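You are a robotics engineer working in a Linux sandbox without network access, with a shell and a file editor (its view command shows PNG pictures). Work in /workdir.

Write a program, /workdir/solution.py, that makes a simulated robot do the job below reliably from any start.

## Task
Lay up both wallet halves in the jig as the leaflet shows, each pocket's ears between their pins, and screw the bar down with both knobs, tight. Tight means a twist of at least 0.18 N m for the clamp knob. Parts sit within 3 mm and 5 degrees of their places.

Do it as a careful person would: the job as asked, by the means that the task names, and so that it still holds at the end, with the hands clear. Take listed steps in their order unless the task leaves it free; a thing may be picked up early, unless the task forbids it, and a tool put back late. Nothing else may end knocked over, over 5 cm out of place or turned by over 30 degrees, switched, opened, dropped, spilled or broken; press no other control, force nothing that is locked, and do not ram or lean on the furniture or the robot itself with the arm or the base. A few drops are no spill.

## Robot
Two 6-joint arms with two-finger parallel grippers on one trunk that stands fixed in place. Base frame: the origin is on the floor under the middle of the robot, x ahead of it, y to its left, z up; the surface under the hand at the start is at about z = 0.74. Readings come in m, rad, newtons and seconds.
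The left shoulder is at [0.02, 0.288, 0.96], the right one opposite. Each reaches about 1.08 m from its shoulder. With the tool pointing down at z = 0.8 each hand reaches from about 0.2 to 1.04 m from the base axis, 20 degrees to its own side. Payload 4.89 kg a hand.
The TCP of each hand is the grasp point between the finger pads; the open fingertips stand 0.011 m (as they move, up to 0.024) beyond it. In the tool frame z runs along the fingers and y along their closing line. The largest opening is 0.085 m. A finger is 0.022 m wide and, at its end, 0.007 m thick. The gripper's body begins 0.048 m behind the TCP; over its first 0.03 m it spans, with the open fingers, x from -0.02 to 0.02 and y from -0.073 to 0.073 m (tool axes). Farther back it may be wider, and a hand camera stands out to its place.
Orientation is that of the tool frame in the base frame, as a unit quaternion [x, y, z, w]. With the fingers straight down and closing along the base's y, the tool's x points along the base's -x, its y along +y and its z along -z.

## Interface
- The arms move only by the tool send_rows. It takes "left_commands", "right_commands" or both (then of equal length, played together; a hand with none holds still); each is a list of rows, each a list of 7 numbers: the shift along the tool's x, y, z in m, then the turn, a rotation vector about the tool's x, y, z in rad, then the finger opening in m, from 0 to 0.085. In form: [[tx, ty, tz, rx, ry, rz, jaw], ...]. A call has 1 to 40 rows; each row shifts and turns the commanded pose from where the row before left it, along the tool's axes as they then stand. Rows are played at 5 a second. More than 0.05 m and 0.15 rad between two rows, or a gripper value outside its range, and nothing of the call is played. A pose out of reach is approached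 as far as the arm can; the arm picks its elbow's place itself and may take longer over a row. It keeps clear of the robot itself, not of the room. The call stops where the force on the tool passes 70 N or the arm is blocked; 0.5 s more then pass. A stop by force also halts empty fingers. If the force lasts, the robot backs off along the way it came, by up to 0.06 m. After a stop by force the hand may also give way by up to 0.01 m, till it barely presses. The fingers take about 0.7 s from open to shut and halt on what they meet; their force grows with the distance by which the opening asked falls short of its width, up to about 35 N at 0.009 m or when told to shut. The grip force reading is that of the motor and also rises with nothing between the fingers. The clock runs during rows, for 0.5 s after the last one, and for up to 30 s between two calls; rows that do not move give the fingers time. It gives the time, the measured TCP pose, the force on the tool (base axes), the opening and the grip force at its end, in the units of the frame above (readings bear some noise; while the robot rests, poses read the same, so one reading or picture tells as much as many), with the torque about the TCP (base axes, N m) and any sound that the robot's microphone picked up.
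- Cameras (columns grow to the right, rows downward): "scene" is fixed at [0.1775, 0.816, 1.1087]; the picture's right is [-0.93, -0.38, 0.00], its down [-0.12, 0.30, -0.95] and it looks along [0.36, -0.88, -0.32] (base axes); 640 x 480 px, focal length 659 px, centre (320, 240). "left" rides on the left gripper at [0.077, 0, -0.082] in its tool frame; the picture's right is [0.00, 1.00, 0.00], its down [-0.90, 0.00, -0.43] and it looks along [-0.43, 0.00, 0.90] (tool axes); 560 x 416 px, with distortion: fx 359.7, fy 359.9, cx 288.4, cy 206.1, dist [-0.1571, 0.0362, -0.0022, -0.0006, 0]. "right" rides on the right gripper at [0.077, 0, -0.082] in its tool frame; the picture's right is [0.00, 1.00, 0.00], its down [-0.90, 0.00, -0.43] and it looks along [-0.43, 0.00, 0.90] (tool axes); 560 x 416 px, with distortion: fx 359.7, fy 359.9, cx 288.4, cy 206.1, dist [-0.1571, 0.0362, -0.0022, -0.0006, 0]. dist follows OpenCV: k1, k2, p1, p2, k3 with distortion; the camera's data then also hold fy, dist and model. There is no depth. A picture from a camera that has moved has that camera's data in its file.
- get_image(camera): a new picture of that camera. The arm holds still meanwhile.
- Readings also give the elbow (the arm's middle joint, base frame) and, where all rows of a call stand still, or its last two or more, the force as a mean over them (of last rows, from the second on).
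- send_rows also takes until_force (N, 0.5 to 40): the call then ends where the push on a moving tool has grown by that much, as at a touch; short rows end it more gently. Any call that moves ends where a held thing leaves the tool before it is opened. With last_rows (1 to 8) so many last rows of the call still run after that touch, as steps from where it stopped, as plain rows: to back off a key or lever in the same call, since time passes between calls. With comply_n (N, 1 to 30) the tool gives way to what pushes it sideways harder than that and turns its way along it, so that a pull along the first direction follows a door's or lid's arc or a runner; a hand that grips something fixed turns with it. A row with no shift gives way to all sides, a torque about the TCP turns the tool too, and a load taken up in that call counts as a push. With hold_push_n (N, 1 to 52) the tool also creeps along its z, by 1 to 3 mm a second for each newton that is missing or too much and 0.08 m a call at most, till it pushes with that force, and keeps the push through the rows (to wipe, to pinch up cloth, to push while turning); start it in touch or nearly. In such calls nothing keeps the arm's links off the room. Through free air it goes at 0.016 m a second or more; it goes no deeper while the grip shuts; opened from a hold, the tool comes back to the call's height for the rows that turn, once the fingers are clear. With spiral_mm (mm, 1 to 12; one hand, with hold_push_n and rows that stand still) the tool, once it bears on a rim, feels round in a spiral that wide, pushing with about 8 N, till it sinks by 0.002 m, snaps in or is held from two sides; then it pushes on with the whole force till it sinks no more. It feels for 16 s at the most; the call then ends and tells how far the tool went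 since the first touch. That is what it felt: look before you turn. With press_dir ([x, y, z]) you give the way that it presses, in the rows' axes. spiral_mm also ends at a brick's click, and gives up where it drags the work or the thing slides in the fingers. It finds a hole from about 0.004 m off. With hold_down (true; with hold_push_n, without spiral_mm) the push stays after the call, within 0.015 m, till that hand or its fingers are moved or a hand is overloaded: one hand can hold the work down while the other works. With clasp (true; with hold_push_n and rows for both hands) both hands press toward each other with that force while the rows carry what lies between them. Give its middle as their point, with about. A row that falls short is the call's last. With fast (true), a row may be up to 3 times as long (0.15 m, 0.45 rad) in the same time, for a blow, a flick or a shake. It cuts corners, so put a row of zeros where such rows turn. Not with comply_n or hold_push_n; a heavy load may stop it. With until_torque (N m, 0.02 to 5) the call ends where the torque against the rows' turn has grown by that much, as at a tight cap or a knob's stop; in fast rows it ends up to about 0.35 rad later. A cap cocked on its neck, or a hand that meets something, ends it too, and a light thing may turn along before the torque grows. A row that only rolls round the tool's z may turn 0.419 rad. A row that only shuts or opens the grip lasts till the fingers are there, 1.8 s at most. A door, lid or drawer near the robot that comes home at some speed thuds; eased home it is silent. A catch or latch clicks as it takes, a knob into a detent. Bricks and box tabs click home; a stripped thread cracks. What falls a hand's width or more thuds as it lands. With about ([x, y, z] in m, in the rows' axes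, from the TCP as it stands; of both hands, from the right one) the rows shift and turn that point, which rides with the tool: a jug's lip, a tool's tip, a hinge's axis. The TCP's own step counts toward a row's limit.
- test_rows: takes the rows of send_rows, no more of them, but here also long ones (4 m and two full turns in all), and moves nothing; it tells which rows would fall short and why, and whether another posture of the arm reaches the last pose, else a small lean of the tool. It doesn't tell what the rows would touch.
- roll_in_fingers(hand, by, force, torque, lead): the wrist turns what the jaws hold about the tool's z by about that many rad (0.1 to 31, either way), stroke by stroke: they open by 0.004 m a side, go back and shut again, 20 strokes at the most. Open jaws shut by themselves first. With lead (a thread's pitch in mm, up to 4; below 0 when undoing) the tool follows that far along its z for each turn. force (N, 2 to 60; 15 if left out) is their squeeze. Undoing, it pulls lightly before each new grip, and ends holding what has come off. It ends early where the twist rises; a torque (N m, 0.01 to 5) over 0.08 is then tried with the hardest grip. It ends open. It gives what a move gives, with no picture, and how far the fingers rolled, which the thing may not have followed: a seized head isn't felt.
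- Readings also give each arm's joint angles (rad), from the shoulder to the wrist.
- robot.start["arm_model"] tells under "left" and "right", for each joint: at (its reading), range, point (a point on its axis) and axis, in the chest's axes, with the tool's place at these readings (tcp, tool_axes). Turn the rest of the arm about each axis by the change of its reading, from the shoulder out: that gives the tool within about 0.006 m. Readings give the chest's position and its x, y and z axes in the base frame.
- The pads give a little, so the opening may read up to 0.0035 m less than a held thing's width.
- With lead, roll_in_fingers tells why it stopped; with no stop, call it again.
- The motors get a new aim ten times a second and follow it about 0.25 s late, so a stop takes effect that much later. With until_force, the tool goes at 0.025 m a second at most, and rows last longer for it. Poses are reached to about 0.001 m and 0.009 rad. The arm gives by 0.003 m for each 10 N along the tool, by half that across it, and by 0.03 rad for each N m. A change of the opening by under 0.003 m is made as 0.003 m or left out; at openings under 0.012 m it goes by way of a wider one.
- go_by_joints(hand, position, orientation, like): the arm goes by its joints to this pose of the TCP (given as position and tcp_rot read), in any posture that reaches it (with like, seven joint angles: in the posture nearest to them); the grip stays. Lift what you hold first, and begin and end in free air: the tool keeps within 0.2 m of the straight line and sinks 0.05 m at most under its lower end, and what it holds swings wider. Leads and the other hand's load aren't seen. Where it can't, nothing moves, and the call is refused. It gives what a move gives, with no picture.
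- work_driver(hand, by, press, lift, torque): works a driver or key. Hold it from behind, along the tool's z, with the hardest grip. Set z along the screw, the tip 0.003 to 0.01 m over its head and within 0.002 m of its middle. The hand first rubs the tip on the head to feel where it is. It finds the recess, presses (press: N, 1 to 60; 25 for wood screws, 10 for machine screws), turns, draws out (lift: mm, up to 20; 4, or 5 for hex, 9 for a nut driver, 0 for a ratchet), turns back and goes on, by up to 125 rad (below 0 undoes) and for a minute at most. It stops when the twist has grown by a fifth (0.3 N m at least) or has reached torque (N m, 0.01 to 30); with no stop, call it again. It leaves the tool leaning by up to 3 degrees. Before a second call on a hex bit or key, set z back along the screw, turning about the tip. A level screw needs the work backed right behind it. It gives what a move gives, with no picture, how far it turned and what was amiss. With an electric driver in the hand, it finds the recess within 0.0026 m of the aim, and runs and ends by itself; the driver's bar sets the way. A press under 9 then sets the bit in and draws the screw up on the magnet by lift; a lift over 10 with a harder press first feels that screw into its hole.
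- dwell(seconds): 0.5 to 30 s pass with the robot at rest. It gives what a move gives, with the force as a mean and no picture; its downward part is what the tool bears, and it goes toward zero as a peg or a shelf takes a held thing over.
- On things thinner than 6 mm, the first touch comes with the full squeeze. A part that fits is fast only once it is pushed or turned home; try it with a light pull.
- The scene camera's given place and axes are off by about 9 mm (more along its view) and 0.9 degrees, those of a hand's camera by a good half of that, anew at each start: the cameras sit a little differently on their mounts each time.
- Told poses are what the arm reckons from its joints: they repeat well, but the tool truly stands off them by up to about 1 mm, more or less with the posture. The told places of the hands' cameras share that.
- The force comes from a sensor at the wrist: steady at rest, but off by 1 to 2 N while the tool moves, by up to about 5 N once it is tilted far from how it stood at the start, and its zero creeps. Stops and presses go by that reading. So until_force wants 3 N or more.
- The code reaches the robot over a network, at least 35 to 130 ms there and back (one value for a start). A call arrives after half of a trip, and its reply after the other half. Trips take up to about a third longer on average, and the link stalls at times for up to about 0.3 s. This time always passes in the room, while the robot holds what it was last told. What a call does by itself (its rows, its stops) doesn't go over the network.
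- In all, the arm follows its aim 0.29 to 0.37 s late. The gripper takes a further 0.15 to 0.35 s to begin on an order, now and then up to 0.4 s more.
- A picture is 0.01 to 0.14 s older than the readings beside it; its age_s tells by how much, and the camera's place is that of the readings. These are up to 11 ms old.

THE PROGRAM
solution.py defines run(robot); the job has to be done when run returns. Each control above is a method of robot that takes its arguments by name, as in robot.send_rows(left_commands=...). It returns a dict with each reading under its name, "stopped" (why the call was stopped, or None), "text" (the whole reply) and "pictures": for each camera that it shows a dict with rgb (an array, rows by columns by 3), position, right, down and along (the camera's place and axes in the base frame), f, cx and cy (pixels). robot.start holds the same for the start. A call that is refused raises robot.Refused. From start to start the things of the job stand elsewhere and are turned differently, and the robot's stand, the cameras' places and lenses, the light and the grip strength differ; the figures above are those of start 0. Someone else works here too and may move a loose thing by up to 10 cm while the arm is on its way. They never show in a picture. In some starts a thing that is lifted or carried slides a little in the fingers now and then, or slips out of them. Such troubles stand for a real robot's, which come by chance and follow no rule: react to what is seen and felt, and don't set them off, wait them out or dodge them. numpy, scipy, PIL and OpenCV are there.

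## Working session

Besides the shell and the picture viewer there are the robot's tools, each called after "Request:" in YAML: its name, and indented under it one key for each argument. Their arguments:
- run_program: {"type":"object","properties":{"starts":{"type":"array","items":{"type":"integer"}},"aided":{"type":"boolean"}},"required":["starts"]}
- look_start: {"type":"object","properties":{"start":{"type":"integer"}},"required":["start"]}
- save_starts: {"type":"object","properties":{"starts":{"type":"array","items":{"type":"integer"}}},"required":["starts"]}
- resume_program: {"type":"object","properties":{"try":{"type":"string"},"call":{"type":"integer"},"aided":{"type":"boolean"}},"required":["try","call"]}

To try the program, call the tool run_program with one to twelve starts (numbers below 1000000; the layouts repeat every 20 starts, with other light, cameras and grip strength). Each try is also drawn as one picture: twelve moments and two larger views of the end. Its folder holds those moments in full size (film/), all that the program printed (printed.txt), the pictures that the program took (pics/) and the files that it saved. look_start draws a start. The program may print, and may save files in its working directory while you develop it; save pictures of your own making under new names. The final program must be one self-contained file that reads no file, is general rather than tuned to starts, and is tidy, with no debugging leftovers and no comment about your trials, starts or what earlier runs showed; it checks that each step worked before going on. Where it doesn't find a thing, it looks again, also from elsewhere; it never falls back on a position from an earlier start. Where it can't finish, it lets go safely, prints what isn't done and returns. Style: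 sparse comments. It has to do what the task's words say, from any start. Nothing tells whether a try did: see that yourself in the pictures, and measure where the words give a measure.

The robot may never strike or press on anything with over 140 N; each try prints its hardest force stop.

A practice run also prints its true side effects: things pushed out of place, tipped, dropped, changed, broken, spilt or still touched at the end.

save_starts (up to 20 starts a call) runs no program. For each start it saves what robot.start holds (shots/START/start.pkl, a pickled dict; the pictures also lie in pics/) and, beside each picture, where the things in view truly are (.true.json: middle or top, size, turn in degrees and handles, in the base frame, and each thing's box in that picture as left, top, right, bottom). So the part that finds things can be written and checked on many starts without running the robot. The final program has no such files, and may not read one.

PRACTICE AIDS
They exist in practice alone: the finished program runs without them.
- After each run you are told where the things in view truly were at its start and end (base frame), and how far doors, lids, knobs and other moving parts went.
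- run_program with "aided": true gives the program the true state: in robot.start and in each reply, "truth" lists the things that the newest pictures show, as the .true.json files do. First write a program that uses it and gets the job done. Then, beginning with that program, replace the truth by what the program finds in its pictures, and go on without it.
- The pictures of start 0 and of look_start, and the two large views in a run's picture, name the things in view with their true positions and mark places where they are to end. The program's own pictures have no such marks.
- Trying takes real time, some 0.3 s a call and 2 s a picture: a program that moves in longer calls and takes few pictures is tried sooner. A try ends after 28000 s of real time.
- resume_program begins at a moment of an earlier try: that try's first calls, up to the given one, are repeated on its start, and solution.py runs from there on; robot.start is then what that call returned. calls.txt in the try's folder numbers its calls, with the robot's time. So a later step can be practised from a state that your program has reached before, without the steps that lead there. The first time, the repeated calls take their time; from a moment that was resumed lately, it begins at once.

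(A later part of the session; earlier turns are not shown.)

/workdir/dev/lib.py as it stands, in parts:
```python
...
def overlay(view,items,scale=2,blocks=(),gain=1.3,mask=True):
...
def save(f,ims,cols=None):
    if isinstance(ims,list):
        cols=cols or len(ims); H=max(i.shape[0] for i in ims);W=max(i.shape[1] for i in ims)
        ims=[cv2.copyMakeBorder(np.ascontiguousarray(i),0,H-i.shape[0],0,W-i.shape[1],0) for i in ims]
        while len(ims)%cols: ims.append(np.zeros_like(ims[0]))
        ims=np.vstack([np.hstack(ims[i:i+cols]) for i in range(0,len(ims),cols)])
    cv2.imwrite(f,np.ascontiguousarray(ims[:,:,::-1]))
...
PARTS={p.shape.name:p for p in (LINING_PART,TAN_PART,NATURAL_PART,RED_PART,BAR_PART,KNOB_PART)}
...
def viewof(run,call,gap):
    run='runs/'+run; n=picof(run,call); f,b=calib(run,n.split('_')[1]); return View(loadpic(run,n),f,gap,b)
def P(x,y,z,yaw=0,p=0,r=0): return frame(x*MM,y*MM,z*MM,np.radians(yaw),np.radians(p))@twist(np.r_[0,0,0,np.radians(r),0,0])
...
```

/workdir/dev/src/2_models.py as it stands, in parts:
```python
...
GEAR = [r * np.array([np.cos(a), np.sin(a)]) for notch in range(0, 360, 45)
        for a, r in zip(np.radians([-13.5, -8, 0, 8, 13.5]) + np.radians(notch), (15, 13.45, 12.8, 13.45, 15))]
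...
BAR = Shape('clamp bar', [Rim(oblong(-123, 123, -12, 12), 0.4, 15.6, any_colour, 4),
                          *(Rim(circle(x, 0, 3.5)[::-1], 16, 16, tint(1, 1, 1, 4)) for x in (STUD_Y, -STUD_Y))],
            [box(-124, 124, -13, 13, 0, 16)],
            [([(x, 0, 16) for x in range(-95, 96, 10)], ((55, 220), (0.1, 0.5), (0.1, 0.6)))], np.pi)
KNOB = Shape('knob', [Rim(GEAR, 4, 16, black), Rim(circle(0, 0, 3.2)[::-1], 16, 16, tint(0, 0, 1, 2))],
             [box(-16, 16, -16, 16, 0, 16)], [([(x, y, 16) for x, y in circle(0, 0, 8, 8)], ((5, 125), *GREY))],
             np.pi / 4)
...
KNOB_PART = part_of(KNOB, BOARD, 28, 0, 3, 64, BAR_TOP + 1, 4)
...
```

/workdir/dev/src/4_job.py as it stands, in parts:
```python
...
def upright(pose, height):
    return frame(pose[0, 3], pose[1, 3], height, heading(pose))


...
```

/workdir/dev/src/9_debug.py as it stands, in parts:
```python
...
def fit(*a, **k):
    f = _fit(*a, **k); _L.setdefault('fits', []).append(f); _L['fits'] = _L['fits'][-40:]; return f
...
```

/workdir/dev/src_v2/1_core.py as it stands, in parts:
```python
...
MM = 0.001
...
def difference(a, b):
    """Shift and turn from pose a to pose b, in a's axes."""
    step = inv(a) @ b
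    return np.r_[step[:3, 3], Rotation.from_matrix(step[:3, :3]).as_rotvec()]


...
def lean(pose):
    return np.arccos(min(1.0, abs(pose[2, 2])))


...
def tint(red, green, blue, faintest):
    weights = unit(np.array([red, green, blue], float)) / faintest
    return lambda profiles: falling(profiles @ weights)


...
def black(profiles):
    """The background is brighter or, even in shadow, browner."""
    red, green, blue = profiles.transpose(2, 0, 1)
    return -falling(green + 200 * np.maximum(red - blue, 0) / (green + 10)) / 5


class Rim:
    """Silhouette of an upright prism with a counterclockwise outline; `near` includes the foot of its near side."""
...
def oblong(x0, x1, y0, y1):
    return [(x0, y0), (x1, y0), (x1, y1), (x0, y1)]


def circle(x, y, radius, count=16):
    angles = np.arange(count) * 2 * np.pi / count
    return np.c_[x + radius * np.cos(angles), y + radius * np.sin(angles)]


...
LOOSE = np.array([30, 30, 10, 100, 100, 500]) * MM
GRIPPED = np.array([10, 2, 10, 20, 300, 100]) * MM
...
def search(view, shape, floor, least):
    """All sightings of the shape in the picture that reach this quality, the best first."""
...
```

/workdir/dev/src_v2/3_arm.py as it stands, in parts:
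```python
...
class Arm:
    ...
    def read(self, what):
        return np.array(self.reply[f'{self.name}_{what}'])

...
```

View /workdir/dev/m.png

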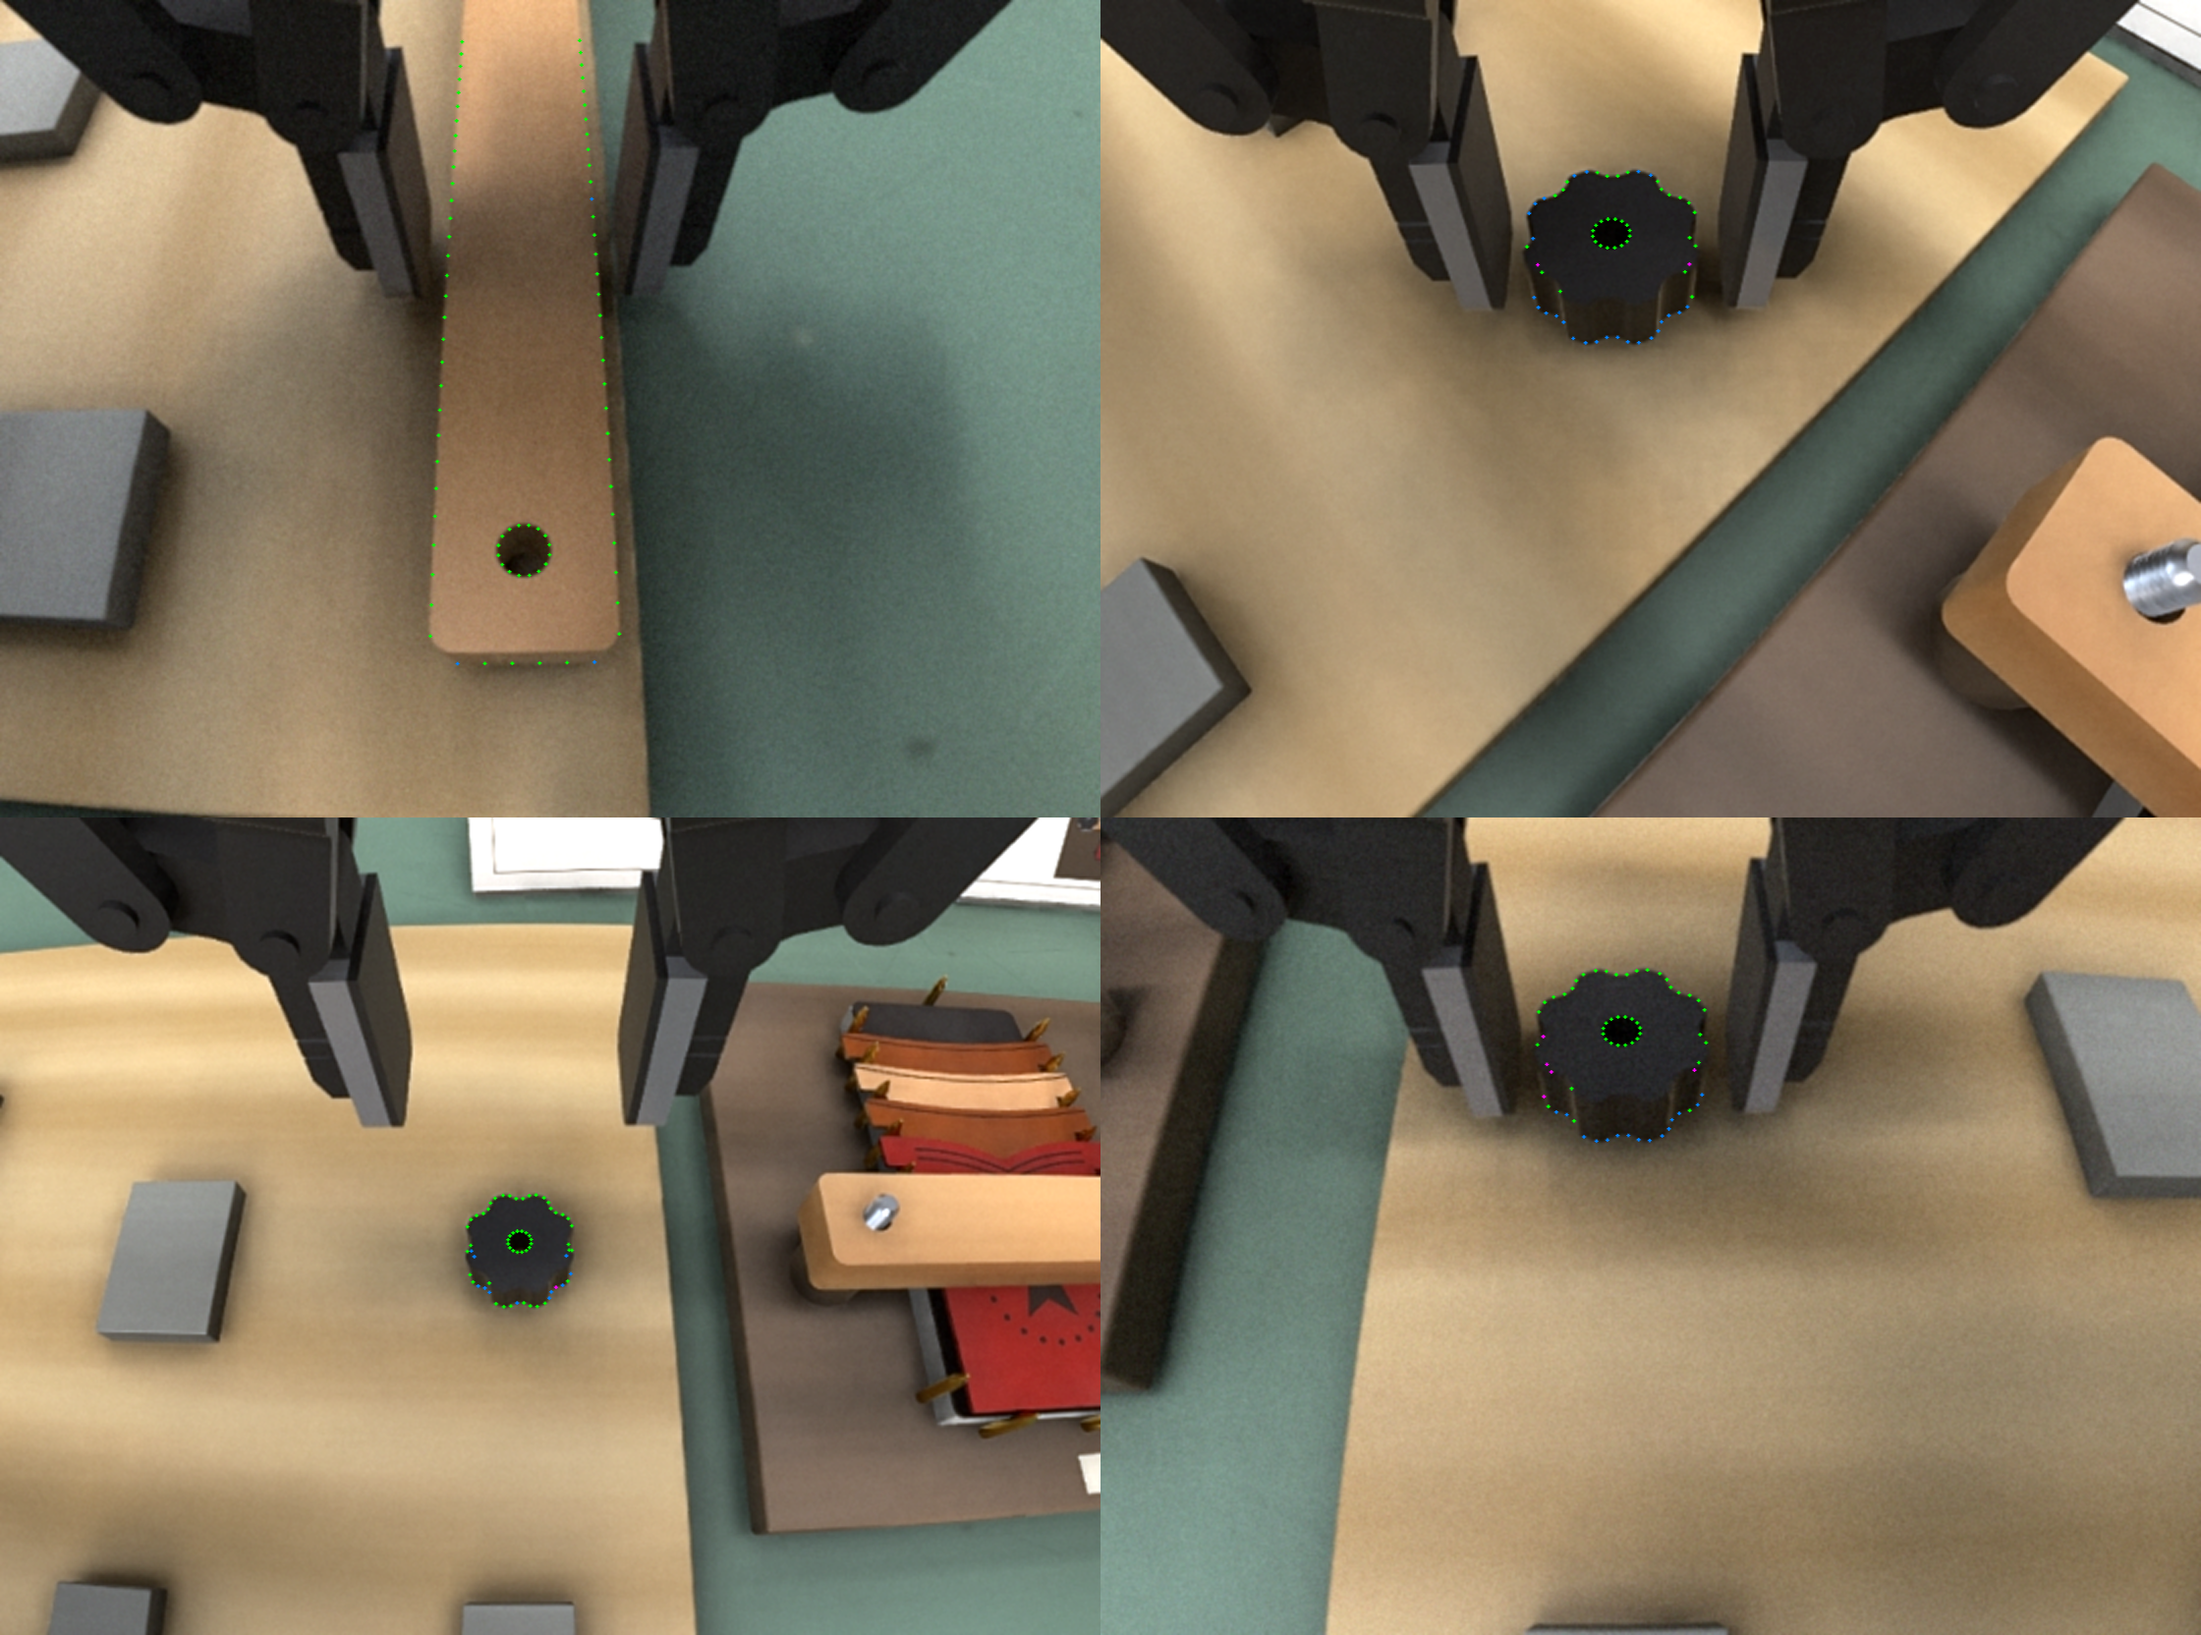

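```bash
cd /workdir/dev; cat > ds.py <<'E'
from lib import *
def entries(prefixes):
    """logged fits: dict(run, call, stage, name, pose, q, err)"""
    out=[]
    for f in sorted(sum((glob.glob(f'/workdir/runs/{p}*/log.txt') for p in prefixes),[])):
        run=f.split('/')[-2]; pend=[]; name=None
        if 'calibrated True right' not in open(f).read(): continue
        for l in open(f):
            m=re.search(r'FIND \w+ ([a-z ]+?) (\(|None)',l)
            if m:
                name=m[1]
                for e in pend: e['name']=name; out.append(e)
                pend=[]
            m=re.search(r'^\[(\d+) (\d+)s\]\s+fit (\w+) \(([-\d.]+) ([-\d.]+) ([-\d.]+)\|y([-\d.]+) p([-\d.]+) r([-\d.]+)\) (?:best )?q([\d.]+)',l)
            if m:
                e=dict(run=run,call=int(m[1]),stage=m[3],pose=P(*map(float,m.groups()[3:9])),q=float(m[10]),name=name)
                t=re.search(r'TRUE err \[([-\d. ]+)\]',l); e['err']=np.array(t[1].split(),float) if t else None
                (pend if m[3]=='find' else out).append(e)
    return out
def eview(e):
    p=PARTS[e['name']]; gap={'find':p.opening,'take':p.opening,'align':p.width,'insert':p.width,'inspect':p.width+(.016 if p is KNOB_PART else .008)}[e['stage']]
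    return viewof(e['run'],e['call'],min(gap,.085))
E
cat > t10.py <<'E'
from ds import *
es=[e for e in entries(['022','023']) if e['name']=='knob']
print(len(es))
hole=KNOB.features[1]
def both(p): return np.maximum(black(p),tint(-1,-1,-1,2.5)(p))
V={'old':KNOB,'bright2':replace(KNOB,features=[Rim(GEAR,4,16,tint(-1,-1,-1,2)),hole]),'bright3':replace(KNOB,features=[Rim(GEAR,4,16,tint(-1,-1,-1,3.5)),hole]),'both':replace(KNOB,features=[Rim(GEAR,4,16,both),hole]),
 'far':replace(KNOB,features=[Rim(GEAR,4,16,tint(-1,-1,-1,2),near=False),hole]),'any':replace(KNOB,features=[Rim(GEAR,4,16,any_colour),hole])}
R={}
for e in es:
    v=eview(e)
    for k,s in V.items():
        f=fit([v],s,e['pose'],GRIPPED if e['stage'] in('align','insert') else LOOSE)
        d=difference(e['pose'],f.pose)
        R.setdefault((e['stage'],k),[]).append([f.quality,norm(d[:2])*1e3,abs(d[2])*1e3,np.degrees(lean(f.pose)),abs(e['err'][2]+d[2]*1e3)])
for k,r in sorted(R.items()):
    r=np.array(r); print(k,len(r),'q min %.2f p10 %.2f med %.2f'%tuple(np.percentile(r[:,0],[0,10,50])),'dxy',r[:,1].max().round(1),'lean med/max',np.median(r[:,3]).round(1),r[:,3].max().round(1),'zerr',np.median(r[:,4]).round(1),r[:,4].max().round(1))
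E
time python t10.py
```

```text
70
('align', 'any') 16 q min 0.88 p10 0.88 med 0.94 dxy 0.3 lean med/max 0.5 1.0 zerr 0.2 0.6
('align', 'both') 16 q min 0.82 p10 0.87 med 0.92 dxy 0.3 lean med/max 0.5 1.0 zerr 0.2 0.6
('align', 'bright2') 16 q min 0.86 p10 0.88 med 0.92 dxy 0.4 lean med/max 0.5 1.0 zerr 0.2 0.6
('align', 'bright3') 16 q min 0.85 p10 0.87 med 0.93 dxy 0.4 lean med/max 0.5 1.0 zerr 0.2 0.6
('align', 'far') 16 q min 0.87 p10 0.89 med 1.00 dxy 1.6 lean med/max 0.7 1.5 zerr 0.8 1.2
('align', 'old') 16 q min 0.68 p10 0.69 med 0.77 dxy 0.2 lean med/max 0.5 1.0 zerr 0.3 0.5
('find', 'any') 13 q min 0.88 p10 0.90 med 0.93 dxy 2.3 lean med/max 0.9 1.6 zerr 0.2 1.2
('find', 'both') 13 q min 0.90 p10 0.92 med 0.93 dxy 2.3 lean med/max 1.0 1.4 zerr 0.2 1.2
('find', 'bright2') 13 q min 0.88 p10 0.91 med 0.93 dxy 2.3 lean med/max 1.0 1.6 zerr 0.2 1.2
('find', 'bright3') 13 q min 0.88 p10 0.90 med 0.93 dxy 2.3 lean med/max 0.9 1.6 zerr 0.2 1.2
('find', 'far') 13 q min 0.92 p10 0.93 med 1.00 dxy 1.8 lean med/max 1.1 1.8 zerr 0.8 1.8
('find', 'old') 13 q min 0.73 p10 0.74 med 0.81 dxy 1.5 lean med/max 0.7 1.5 zerr 0.3 1.9
('insert', 'any') 8 q min 0.89 p10 0.90 med 0.94 dxy 0.3 lean med/max 0.3 0.5 zerr 0.5 0.8
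('insert', 'both') 8 q min 0.89 p10 0.89 med 0.91 dxy 0.2 lean med/max 0.2 0.4 zerr 0.6 0.9
('insert', 'bright2') 8 q min 0.86 p10 0.87 med 0.90 dxy 0.4 lean med/max 0.2 0.4 zerr 0.6 0.8
('insert', 'bright3') 8 q min 0.85 p10 0.86 med 0.89 dxy 0.4 lean med/max 0.2 0.4 zerr 0.6 0.8
('insert', 'far') 8 q min 0.87 p10 0.96 med 1.00 dxy 1.0 lean med/max 0.3 0.6 zerr 1.1 1.7
('insert', 'old') 8 q min 0.77 p10 0.78 med 0.85 dxy 0.1 lean med/max 0.2 0.4 zerr 0.6 0.9
('inspect', 'any') 24 q min 0.83 p10 0.85 med 0.88 dxy 0.3 lean med/max 0.5 0.9 zerr 0.5 1.0
('inspect', 'both') 24 q min 0.83 p10 0.86 med 0.90 dxy 0.2 lean med/max 0.4 1.2 zerr 0.5 1.0
('inspect', 'bright2') 24 q min 0.77 p10 0.82 med 0.86 dxy 0.3 lean med/max 0.4 0.8 zerr 0.5 1.1
('inspect', 'bright3') 24 q min 0.70 p10 0.81 med 0.85 dxy 0.4 lean med/max 0.4 1.0 zerr 0.5 1.2
('inspect', 'far') 24 q min 0.75 p10 0.81 med 0.90 dxy 0.9 lean med/max 0.5 1.2 zerr 0.7 1.6
('inspect', 'old') 24 q min 0.72 p10 0.80 med 0.85 dxy 0.3 lean med/max 0.5 1.1 zerr 0.5 0.9
('take', 'any') 9 q min 0.83 p10 0.85 med 0.87 dxy 0.5 lean med/max 0.4 0.5 zerr 0.3 0.4
('take', 'both') 9 q min 0.85 p10 0.85 med 0.87 dxy 0.4 lean med/max 0.4 0.5 zerr 0.3 0.4
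('take', 'bright2') 9 q min 0.78 p10 0.80 med 0.83 dxy 0.5 lean med/max 0.4 0.6 zerr 0.3 0.4
('take', 'bright3') 9 q min 0.77 p10 0.79 med 0.82 dxy 0.5 lean med/max 0.3 0.4 zerr 0.3 0.5
('take', 'far') 9 q min 0.85 p10 0.85 med 0.92 dxy 0.8 lean med/max 0.4 0.7 zerr 0.8 0.9
('take', 'old') 9 q min 0.68 p10 0.68 med 0.70 dxy 0.3 lean med/max 0.4 0.6 zerr 0.5 0.9
real	0m6.676s
user	0m6.768s
sys	0m0.052s
```

```bash
cd /workdir/dev; cat > t11.py <<'E'
from ds import *
es=entries(['022','023'])
R={}
for e in es: R.setdefault((e['name'],e['stage']),[]).append([e['q'],np.degrees(lean(e['pose'])),*(abs(e['err']) if e['err'] is not None else [0,0,0])])
for k,r in sorted(R.items()):
    r=np.array(r); print(k,len(r),'q min %.2f p10 %.2f med %.2f'%tuple(np.percentile(r[:,0],[0,10,50])),'lean med/max',np.median(r[:,1]).round(1),r[:,1].max().round(1),'err p90',np.percentile(r[:,2:],90,axis=0).round(1),'max',r[:,2:].max(0))
E
time python t11.py; ls ../runs/022_start50
```

```text
('clamp bar', 'align') 9 q min 0.92 p10 0.94 med 0.97 lean med/max 0.2 2.9 err p90 [0.9 1.5 2.2] max [0.9 1.5 2.3]
('clamp bar', 'find') 6 q min 1.00 p10 1.00 med 1.00 lean med/max 1.0 1.3 err p90 [1. 1. 2.] max [1. 1. 2.]
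('clamp bar', 'insert') 4 q min 0.83 p10 0.84 med 0.86 lean med/max 0.8 1.0 err p90 [0.6 1.4 2.3] max [0.8 1.5 2.3]
('clamp bar', 'inspect') 4 q min 0.76 p10 0.76 med 0.81 lean med/max 1.3 1.7 err p90 [0.8 1.3 2.9] max [0.8 1.4 3. ]
('clamp bar', 'take') 9 q min 0.76 p10 0.84 med 0.94 lean med/max 2.3 6.2 err p90 [ 1.3  1.2 11.7] max [ 1.5  1.3 11.7]
('knob', 'align') 16 q min 0.68 p10 0.71 med 0.79 lean med/max 0.4 0.6 err p90 [1.8 1.5 0.4] max [1.9 2.1 0.5]
('knob', 'find') 13 q min 0.73 p10 0.75 med 0.80 lean med/max 0.7 3.6 err p90 [1.8 1.3 1.9] max [1.8 1.8 3.1]
('knob', 'insert') 8 q min 0.76 p10 0.77 med 0.83 lean med/max 0.2 0.4 err p90 [1.5 1.3 0.8] max [1.7 1.5 0.8]
('knob', 'inspect') 24 q min 0.72 p10 0.80 med 0.86 lean med/max 0.5 1.0 err p90 [1.7 1.4 0.8] max [1.9 1.8 0.9]
('knob', 'take') 9 q min 0.70 p10 0.70 med 0.75 lean med/max 0.4 0.7 err p90 [2.  1.3 0.7] max [2.5 1.8 0.9]
('lining', 'align') 18 q min 0.69 p10 0.76 med 0.89 lean med/max 0.4 5.0 err p90 [1.5 1.4 0.6] max [2.  1.7 0.6]
('lining', 'find') 8 q min 0.92 p10 0.94 med 1.00 lean med/max 0.2 0.4 err p90 [1.5 1.  0.5] max [1.6 1.4 0.6]
('lining', 'insert') 8 q min 0.75 p10 0.77 med 0.86 lean med/max 0.3 1.1 err p90 [2.1 1.3 0.8] max [2.7 1.4 1. ]
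('lining', 'inspect') 8 q min 0.78 p10 0.79 med 0.88 lean med/max 0.2 0.6 err p90 [1.7 1.1 0.4] max [1.8 1.3 0.5]
('lining', 'take') 8 q min 0.85 p10 0.89 med 0.91 lean med/max 0.3 1.8 err p90 [1.3 1.2 0.2] max [1.6 1.3 0.2]
('natural pocket', 'align') 16 q min 0.90 p10 0.95 med 0.98 lean med/max 0.3 1.1 err p90 [1.4 1.4 0.6] max [1.9 1.5 0.8]
('natural pocket', 'find') 8 q min 0.97 p10 0.98 med 0.98 lean med/max 0.8 0.9 err p90 [1.4 1.5 0.6] max [1.8 1.9 0.7]
('natural pocket', 'insert') 8 q min 0.95 p10 0.96 med 0.98 lean med/max 0.2 0.5 err p90 [1.8 1.4 0.6] max [2.1 1.6 0.6]
('natural pocket', 'inspect') 8 q min 1.00 p10 1.00 med 1.00 lean med/max 0.8 1.2 err p90 [1.6 1.2 0.7] max [1.8 1.3 1. ]
('natural pocket', 'take') 8 q min 0.89 p10 0.90 med 0.94 lean med/max 0.6 0.7 err p90 [1.6 1.6 0.4] max [1.9 2.2 0.5]
('red pocket', 'align') 16 q min 0.78 p10 0.80 med 0.94 lean med/max 0.4 0.7 err p90 [1.6 1.4 0.6] max [1.7 1.7 0.9]
('red pocket', 'find') 8 q min 0.99 p10 0.99 med 1.00 lean med/max 0.3 0.4 err p90 [1.6 1.5 0.3] max [1.7 1.6 0.3]
('red pocket', 'insert') 8 q min 0.79 p10 0.80 med 0.84 lean med/max 0.4 0.9 err p90 [1.6 1.3 0.8] max [1.7 1.9 0.9]
('red pocket', 'inspect') 8 q min 0.81 p10 0.83 med 0.89 lean med/max 0.4 0.7 err p90 [1.3 1.3 0.7] max [1.5 1.7 0.8]
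('red pocket', 'take') 8 q min 0.97 p10 0.98 med 0.99 lean med/max 0.2 0.3 err p90 [1.6 1.5 0.3] max [1.6 1.7 0.4]
('tan pocket', 'align') 34 q min 0.91 p10 0.94 med 0.99 lean med/max 0.4 3.8 err p90 [1.5 1.3 0.6] max [1.9 1.8 0.7]
('tan pocket', 'find') 16 q min 0.97 p10 0.98 med 1.00 lean med/max 0.6 0.8 err p90 [1.5 1.6 0.7] max [1.7 1.9 0.8]
('tan pocket', 'insert') 16 q min 0.95 p10 0.95 med 0.98 lean med/max 0.2 0.5 err p90 [1.6 1.3 0.7] max [2.1 1.8 0.8]
('tan pocket', 'inspect') 16 q min 0.97 p10 0.97 med 0.98 lean med/max 0.8 1.3 err p90 [1.4 1.1 0.8] max [1.5 1.8 0.9]
('tan pocket', 'take') 17 q min 0.95 p10 0.97 med 0.98 lean med/max 0.3 0.4 err p90 [1.5 1.6 0.5] max [1.5 2.2 0.6]
calls.txt
film
film.png
pics
printed.txt
solution.py
real	0m0.310s
user	0m0.483s
sys	0m0.032s
```

```bash
cd /workdir/dev; sed -i "s#glob.glob(f'/workdir/runs/{p}\*/log.txt') for p#glob.glob(f'/workdir/runs/{p}*/log.txt')+glob.glob(f'/workdir/runs/{p}*/printed.txt') for p#" ds.py; python t11.py | grep -v pocket; cat > t12.py <<'E'
from ds import *
es=[e for e in entries(['022','023']) if e['name']=='clamp bar' and e['err'] is not None and abs(e['err']).max()<15]
print(len(es))
def bar(w,l,lo,hi,r): return replace(BAR,features=[Rim(oblong(-l,l,-w,w),lo,hi,any_colour,4),*(Rim(circle(x,0,r)[::-1],16,16,tint(1,1,1,4)) for x in (110,-110))])
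V={'a old':BAR,'b 12.15':bar(12.15,123,.4,15.6,3.5),'c 12/16':bar(12,123,0,16,3.5),'d 12.1/16':bar(12.1,123,0,16,3.5),'e 12.1/16 l':bar(12.1,123.3,0,16,3.5),'f 12.1/16 l':bar(12.1,122.7,0,16,3.5)}
R={}
for e in es:
    v=eview(e)
    for k,s in V.items():
        g=upright(e['pose'],e['pose'][2,3]-e['err'][2]*MM)
        f=fit([v],s,g,GRIPPED if e['stage'] in('align','insert') else LOOSE); fl=fit([v],s,g)
        R.setdefault((e['stage'],k),[]).append([f.quality,fl.quality,(f.pose-g)[2,3]*1e3,np.degrees(-np.arcsin(f.pose[2,0]))])
for k,r in sorted(R.items()):
    r=np.array(r); print(k,len(r),'q',np.percentile(r[:,0],[0,10,50]).round(2),'flat q',np.percentile(r[:,1],[0,10,50]).round(2),'z',np.percentile(r[:,2],[0,50,100]).round(1),'pitch',np.percentile(r[:,3],[0,50,100]).round(1))
E
time python t12.py
```

```text
('clamp bar', 'align') 32 q min 0.90 p10 0.92 med 0.96 lean med/max 0.2 2.9 err p90 [1.3 5.8 2.1] max [1.7 6.  2.3]
('clamp bar', 'find') 6 q min 1.00 p10 1.00 med 1.00 lean med/max 1.0 1.3 err p90 [1. 1. 2.] max [1. 1. 2.]
('clamp bar', 'insert') 18 q min 0.77 p10 0.84 med 0.96 lean med/max 0.6 1.0 err p90 [1.3 5.6 2.4] max [1.4 5.9 2.7]
('clamp bar', 'inspect') 12 q min 0.76 p10 0.78 med 0.98 lean med/max 0.9 1.7 err p90 [1.1 1.3 3. ] max [1.2 1.4 3. ]
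('clamp bar', 'look_closely') 21 q min 0.91 p10 0.92 med 1.00 lean med/max 0.5 1.2 err p90 [1.2 1.4 1.6] max [1.5 1.7 2.1]
('clamp bar', 'take') 9 q min 0.76 p10 0.84 med 0.94 lean med/max 2.3 6.2 err p90 [ 1.3  1.2 11.7] max [ 1.5  1.3 11.7]
('knob', 'align') 46 q min 0.68 p10 0.74 med 0.80 lean med/max 0.4 0.9 err p90 [1.5 1.5 0.6] max [1.9 2.1 1.3]
('knob', 'find') 13 q min 0.73 p10 0.75 med 0.80 lean med/max 0.7 3.6 err p90 [1.8 1.3 1.9] max [1.8 1.8 3.1]
('knob', 'insert') 23 q min 0.76 p10 0.77 med 0.84 lean med/max 0.2 0.5 err p90 [1.5 1.4 0.8] max [1.8 2.  0.8]
('knob', 'inspect') 69 q min 0.72 p10 0.82 med 0.88 lean med/max 0.4 1.0 err p90 [1.5 1.4 0.8] max [2.2 2.1 1. ]
('knob', 'look_closely') 36 q min 0.68 p10 0.75 med 0.81 lean med/max 0.4 1.9 err p90 [1.5 1.1 0.8] max [1.8 1.3 1.1]
('knob', 'take') 9 q min 0.70 p10 0.70 med 0.75 lean med/max 0.4 0.7 err p90 [2.  1.3 0.7] max [2.5 1.8 0.9]
('lining', 'align') 64 q min 0.69 p10 0.84 med 0.91 lean med/max 0.4 5.0 err p90 [1.4 1.3 0.6] max [2.  1.7 0.7]
('lining', 'find') 8 q min 0.92 p10 0.94 med 1.00 lean med/max 0.2 0.4 err p90 [1.5 1.  0.5] max [1.6 1.4 0.6]
('lining', 'insert') 30 q min 0.75 p10 0.82 med 0.88 lean med/max 0.3 1.1 err p90 [1.5 1.4 0.8] max [2.7 2.2 1. ]
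('lining', 'inspect') 31 q min 0.78 p10 0.84 med 0.90 lean med/max 0.2 2.3 err p90 [1.2 1.3 0.4] max [1.8 2.2 1.5]
('lining', 'look_closely') 52 q min 0.85 p10 0.91 med 0.96 lean med/max 0.3 2.0 err p90 [1.6 1.5 0.4] max [1.8 1.9 0.9]
('lining', 'take') 8 q min 0.85 p10 0.89 med 0.91 lean med/max 0.3 1.8 err p90 [1.3 1.2 0.2] max [1.6 1.3 0.2]
98Traceback (most recent call last):
  File "/workdir/dev/t12.py", line 8, in <module>
    v=eview(e)
  File "/workdir/dev/ds.py", line 21, in eview
    p=PARTS[e['name']]; gap={'find':p.opening,'take':p.opening,'align':p.width,'insert':p.width,'inspect':p.width+(.016 if p is KNOB_PART else .008)}[e['stage']]
                            ~~~~~~~~~~~~~~~~~~~~~~~~~~~~~~~~~~~~~~~~~~~~~~~~~~~~~~~~~~~~~~~~~~~~~~~~~~~~~~~~~~~~~~~~~~~~~~~~~~~~~~~~~~~~~~~~~~~~~~~~~^^^^^^^^^^^^
KeyError: 'look_closely'

real	0m0.368s
user	0m0.533s
sys	0m0.028s
```

```bash
cd /workdir/dev; sed -i "s#gap={'find':p.opening,#gap={'look_closely':p.opening,'find':p.opening,#" ds.py; time python t12.py
```

```text
98
('align', 'a old') 32 q [0.62 0.66 0.98] flat q [0.55 0.58 0.91] z [0.6 1.2 2.3] pitch [-0.9 -0.   2.9]
('align', 'b 12.15') 32 q [0.57 0.66 0.96] flat q [0.56 0.61 0.92] z [-0.7 -0.1  0.9] pitch [-0.7  0.1  3.1]
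('align', 'c 12/16') 32 q [0.62 0.66 0.97] flat q [0.55 0.62 0.94] z [0.2 0.8 1.8] pitch [-0.8 -0.   2.9]
('align', 'd 12.1/16') 32 q [0.57 0.66 0.98] flat q [0.53 0.61 0.94] z [-0.8 -0.1  0.9] pitch [-0.7  0.1  3. ]
('align', 'e 12.1/16 l') 32 q [0.61 0.66 0.92] flat q [0.57 0.66 0.89] z [-0.5  0.2  1.6] pitch [-1.1 -0.1  2.6]
('align', 'f 12.1/16 l') 32 q [0.57 0.66 0.93] flat q [0.53 0.57 0.9 ] z [-1.1 -0.3  0.9] pitch [-0.9  0.1  3.5]
('find', 'a old') 6 q [0.75 0.75 1.  ] flat q [0.75 0.75 0.83] z [1.2 1.4 1.9] pitch [-1.  -0.6 -0.2]
('find', 'b 12.15') 6 q [0.96 0.98 1.  ] flat q [0.75 0.75 0.83] z [-1.1 -0.6 -0.3] pitch [-0.9 -0.5 -0.4]
('find', 'c 12/16') 6 q [0.75 0.77 1.  ] flat q [0.75 0.75 0.83] z [0.8 1.  1.5] pitch [-1.  -0.6 -0.2]
('find', 'd 12.1/16') 6 q [0.92 0.96 1.  ] flat q [0.75 0.75 0.83] z [-0.7 -0.3  0. ] pitch [-1.  -0.6 -0.4]
('find', 'e 12.1/16 l') 6 q [0.75 0.75 0.83] flat q [0.75 0.75 0.75] z [-0.6 -0.4  0.1] pitch [-0.8 -0.5  0. ]
('find', 'f 12.1/16 l') 6 q [1. 1. 1.] flat q [0.92 0.94 1.  ] z [-0.9 -0.3 -0. ] pitch [-0.7 -0.4 -0. ]
('insert', 'a old') 18 q [0.57 0.65 0.82] flat q [0.57 0.65 0.83] z [0.3 1.1 2.6] pitch [-1.  -0.5 -0. ]
('insert', 'b 12.15') 18 q [0.57 0.63 0.85] flat q [0.57 0.65 0.8 ] z [-0.7 -0.1  1.3] pitch [-0.8 -0.4 -0.1]
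('insert', 'c 12/16') 18 q [0.57 0.65 0.82] flat q [0.57 0.65 0.83] z [-0.1  0.7  2.1] pitch [-0.9 -0.5 -0. ]
('insert', 'd 12.1/16') 18 q [0.57 0.63 0.83] flat q [0.57 0.65 0.8 ] z [-0.8 -0.1  1.4] pitch [-0.8 -0.4 -0.1]
('insert', 'e 12.1/16 l') 18 q [0.62 0.66 0.8 ] flat q [0.66 0.68 0.76] z [-0.8 -0.1  2.3] pitch [-1.5 -0.3 -0. ]
('insert', 'f 12.1/16 l') 18 q [0.57 0.63 0.88] flat q [0.57 0.65 0.87] z [-0.9 -0.4  1.1] pitch [-0.5 -0.1  0. ]
('inspect', 'a old') 12 q [0.76 0.78 0.91] flat q [0.77 0.8  0.88] z [0.9 2.2 3. ] pitch [-0.9 -0.5 -0.2]
('inspect', 'b 12.15') 12 q [0.76 0.79 0.9 ] flat q [0.77 0.8  0.89] z [-0.8  0.3  1.2] pitch [-1.  -0.4 -0.2]
('inspect', 'c 12/16') 12 q [0.76 0.79 0.91] flat q [0.77 0.8  0.88] z [0.5 1.7 2.7] pitch [-1.  -0.5 -0.2]
('inspect', 'd 12.1/16') 12 q [0.78 0.8  0.9 ] flat q [0.77 0.8  0.89] z [-0.6  0.5  1.4] pitch [-1.  -0.5 -0.3]
('inspect', 'e 12.1/16 l') 12 q [0.77 0.8  0.89] flat q [0.72 0.8  0.89] z [-0.6  0.5  1.4] pitch [-0.6 -0.5 -0.2]
('inspect', 'f 12.1/16 l') 12 q [0.78 0.86 0.89] flat q [0.78 0.8  0.88] z [-0.7  0.4  1.4] pitch [-0.8 -0.4 -0.1]
('look_closely', 'a old') 21 q [0.91 0.93 1.  ] flat q [0.91 0.98 1.  ] z [0.4 1.1 1.8] pitch [-0.5 -0.1  0.1]
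('look_closely', 'b 12.15') 21 q [0.88 0.92 1.  ] flat q [0.91 0.95 1.  ] z [-1.1 -0.4  0.6] pitch [-0.4 -0.   0.2]
('look_closely', 'c 12/16') 21 q [0.91 0.93 1.  ] flat q [0.91 0.98 1.  ] z [0.  0.7 1.4] pitch [-0.5 -0.1  0.1]
('look_closely', 'd 12.1/16') 21 q [0.9  0.92 1.  ] flat q [0.91 0.97 1.  ] z [-1.  -0.4  0.7] pitch [-0.4 -0.   0.2]
('look_closely', 'e 12.1/16 l') 21 q [0.86 0.91 0.96] flat q [0.81 0.83 0.95] z [-1.  -0.3  0.7] pitch [-0.7 -0.2  0.1]
('look_closely', 'f 12.1/16 l') 21 q [0.88 0.91 1.  ] flat q [0.89 0.9  1.  ] z [-1.1 -0.3  0.7] pitch [-0.3  0.1  0.6]
('take', 'a old') 9 q [0.76 0.83 0.94] flat q [0.74 0.74 0.86] z [ 0.9  4.2 12.4] pitch [-6.3 -2.3 -0.1]
('take', 'b 12.15') 9 q [0.77 0.81 0.94] flat q [0.74 0.74 0.81] z [-0.4  1.9 10.6] pitch [-5.8 -1.6  0.2]
('take', 'c 12/16') 9 q [0.81 0.85 0.94] flat q [0.74 0.75 0.86] z [ 0.5  3.5 11.9] pitch [-6.2 -2.1 -0. ]
('take', 'd 12.1/16') 9 q [0.77 0.84 0.94] flat q [0.74 0.74 0.86] z [-0.3  1.9 10.7] pitch [-5.9 -1.6  0.1]
('take', 'e 12.1/16 l') 9 q [0.71 0.81 0.86] flat q [0.65 0.7  0.78] z [-0.2  3.5 11.3] pitch [-6.4 -2.5 -0.1]
('take', 'f 12.1/16 l') 9 q [0.72 0.73 0.86] flat q [0.66 0.73 0.81] z [-0.7  1.2 10.4] pitch [-5.4 -1.   0.3]
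real	0m18.336s
user	0m18.407s
sys	0m0.072s
```

```bash
cd /workdir/dev; cat > t12.py <<'E'
from ds import *
es=[e for e in entries(['022','023']) if e['name']=='clamp bar' and e['err'] is not None and abs(e['err']).max()<15]
print(len(es))
def bar(w,l,lo,hi,r,c=any_colour): return replace(BAR,features=[Rim(oblong(-l,l,-w,w),lo,hi,c,4),*(Rim(circle(x,0,r)[::-1],16,16,tint(1,1,1,4)) for x in (110,-110))])
V={'d 12.1/16':bar(12.1,123,0,16,3.5),'top':bar(12.1,123,16,16,3.5),'top b':bar(12.1,123,16,16,3.5,tint(1,1,1,2)),'top r':bar(12.1,123,16,16,3.5,tint(1,0,-.3,1.5))}
R={};ims=[]
for e in es:
    v=eview(e)
    for k,s in V.items():
        g=upright(e['pose'],e['pose'][2,3]-e['err'][2]*MM)
        f=fit([v],s,g,GRIPPED if e['stage'] in('align','insert') else LOOSE); fl=fit([v],s,g)
        R.setdefault((e['stage'],k),[]).append([f.quality,fl.quality,(f.pose-g)[2,3]*1e3,np.degrees(-np.arcsin(f.pose[2,0]))])
        if k=='top' and f.quality<.75: print(e['run'],e['call'],e['stage'],f.quality,e['err']); ims.append(overlay(v,[(s,f.pose)],1))
for k,r in sorted(R.items()):
    r=np.array(r); print(k,len(r),'q',np.percentile(r[:,0],[0,10,50]).round(2),'flat q',np.percentile(r[:,1],[0,10,50]).round(2),'z',np.percentile(r[:,2],[0,50,100]).round(1),'pitch',np.percentile(r[:,3],[0,50,100]).round(1))
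save('m.png',ims[::max(1,len(ims)//6)][:6],3)
E
time python t12.py
```

```text
98
022_start59 261 align 0.6602777777777779 [ 0.7 -5.9  1.4]
022_start59 263 align 0.6602777777777779 [ 1.2 -5.3  0.6]
022_start59 266 insert 0.6811111111111111 [ 1.4 -5.4  0.6]
022_start59 269 align 0.6811111111111111 [ 0.5 -5.4  0.8]
022_start59 272 insert 0.5733333333333334 [ 1.1 -5.7  0.5]
022_start59 275 align 0.5733333333333334 [ 0.9 -5.2  0.6]
022_start59 278 insert 0.5733333333333334 [ 0.7 -5.6  0.3]
022_start59 281 align 0.5733333333333334 [ 1.3 -5.9  0.7]
022_start59 284 insert 0.6602777777777779 [ 1.2 -5.9  0.6]
022_start59 287 align 0.638888888888889 [ 1.3 -5.8  0.7]
022_start59 290 insert 0.6811111111111111 [ 1.1 -5.3  0.6]
022_start59 293 align 0.6602777777777779 [ 0.7 -6.   0.7]
022_start59 296 insert 0.701388888888889 [ 0.5 -5.3  0.6]
023_start49 274 insert 0.7474468954248366 [-0.8  1.3  2.2]
023_start54 265 align 0.6738892067124331 [0.9 0.3 1.6]
('align', 'd 12.1/16') 32 q [0.57 0.66 0.98] flat q [0.53 0.61 0.94] z [-0.8 -0.1  0.9] pitch [-0.7  0.1  3. ]
('align', 'top') 32 q [0.57 0.66 0.93] flat q [0.42 0.61 0.91] z [-0.8 -0.1  1.1] pitch [-0.7  0.1  3.1]
('align', 'top b') 32 q [0.57 0.66 0.93] flat q [0.42 0.57 0.9 ] z [-0.8 -0.   1.1] pitch [-0.6  0.   3. ]
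('align', 'top r') 32 q [0.56 0.58 0.87] flat q [0.35 0.57 0.84] z [-0.5  0.1  1.1] pitch [-0.6  0.   3. ]
('find', 'd 12.1/16') 6 q [0.92 0.96 1.  ] flat q [0.75 0.75 0.83] z [-0.7 -0.3  0. ] pitch [-1.  -0.6 -0.4]
('find', 'top') 6 q [1. 1. 1.] flat q [1. 1. 1.] z [-0.9 -0.5 -0.1] pitch [-0.1  0.1  0.2]
('find', 'top b') 6 q [0.99 0.99 1.  ] flat q [0.99 0.99 1.  ] z [-0.9 -0.5 -0.1] pitch [-0.1  0.1  0.2]
('find', 'top r') 6 q [1. 1. 1.] flat q [1. 1. 1.] z [-0.9 -0.5 -0.1] pitch [-0.1  0.1  0.2]
('insert', 'd 12.1/16') 18 q [0.57 0.63 0.83] flat q [0.57 0.65 0.8 ] z [-0.8 -0.1  1.4] pitch [-0.8 -0.4 -0.1]
('insert', 'top') 18 q [0.57 0.63 0.82] flat q [0.57 0.65 0.78] z [-0.8 -0.4  1.4] pitch [-0.8 -0.3  0.2]
('insert', 'top b') 18 q [0.57 0.63 0.82] flat q [0.57 0.63 0.78] z [-0.8 -0.4  1.4] pitch [-0.8 -0.3  0.2]
('insert', 'top r') 18 q [0.57 0.63 0.82] flat q [0.57 0.63 0.78] z [-0.8 -0.4  1.4] pitch [-0.8 -0.3  0.2]
('inspect', 'd 12.1/16') 12 q [0.78 0.8  0.9 ] flat q [0.77 0.8  0.89] z [-0.6  0.5  1.4] pitch [-1.  -0.5 -0.3]
('inspect', 'top') 12 q [0.76 0.82 0.89] flat q [0.76 0.82 0.89] z [-0.6  0.5  1.4] pitch [-0.7 -0.4 -0.2]
('inspect', 'top b') 12 q [0.76 0.82 0.89] flat q [0.76 0.82 0.89] z [-0.6  0.5  1.4] pitch [-0.7 -0.4 -0.2]
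('inspect', 'top r') 12 q [0.76 0.82 0.89] flat q [0.76 0.82 0.89] z [-0.6  0.5  1.4] pitch [-0.7 -0.4 -0.2]
('look_closely', 'd 12.1/16') 21 q [0.9  0.92 1.  ] flat q [0.91 0.97 1.  ] z [-1.  -0.4  0.7] pitch [-0.4 -0.   0.2]
('look_closely', 'top') 21 q [0.79 0.92 1.  ] flat q [0.8  0.97 1.  ] z [-1.  -0.4  0.7] pitch [-0.4 -0.1  0.2]
('look_closely', 'top b') 21 q [0.79 0.91 1.  ] flat q [0.8  0.96 0.99] z [-1.  -0.4  0.7] pitch [-0.4 -0.1  0.2]
('look_closely', 'top r') 21 q [0.79 0.93 1.  ] flat q [0.81 0.97 1.  ] z [-1.  -0.4  0.7] pitch [-0.4 -0.1  0.2]
('take', 'd 12.1/16') 9 q [0.77 0.84 0.94] flat q [0.74 0.74 0.86] z [-0.3  1.9 10.7] pitch [-5.9 -1.6  0.1]
('take', 'top') 9 q [0.84 0.9  0.98] flat q [0.87 0.9  0.98] z [-0.4 -0.1  9.8] pitch [-5.2 -0.   0.2]
('take', 'top b') 9 q [0.89 0.92 0.96] flat q [0.85 0.88 0.96] z [-0.4 -0.2  5.2] pitch [-2.9  0.   0.2]
('take', 'top r') 9 q [0.83 0.88 0.96] flat q [0.85 0.88 0.96] z [-0.4 -0.2  9.9] pitch [-5.3  0.   0.2]
real	0m12.443s
user	0m12.562s
sys	0m0.080s
```

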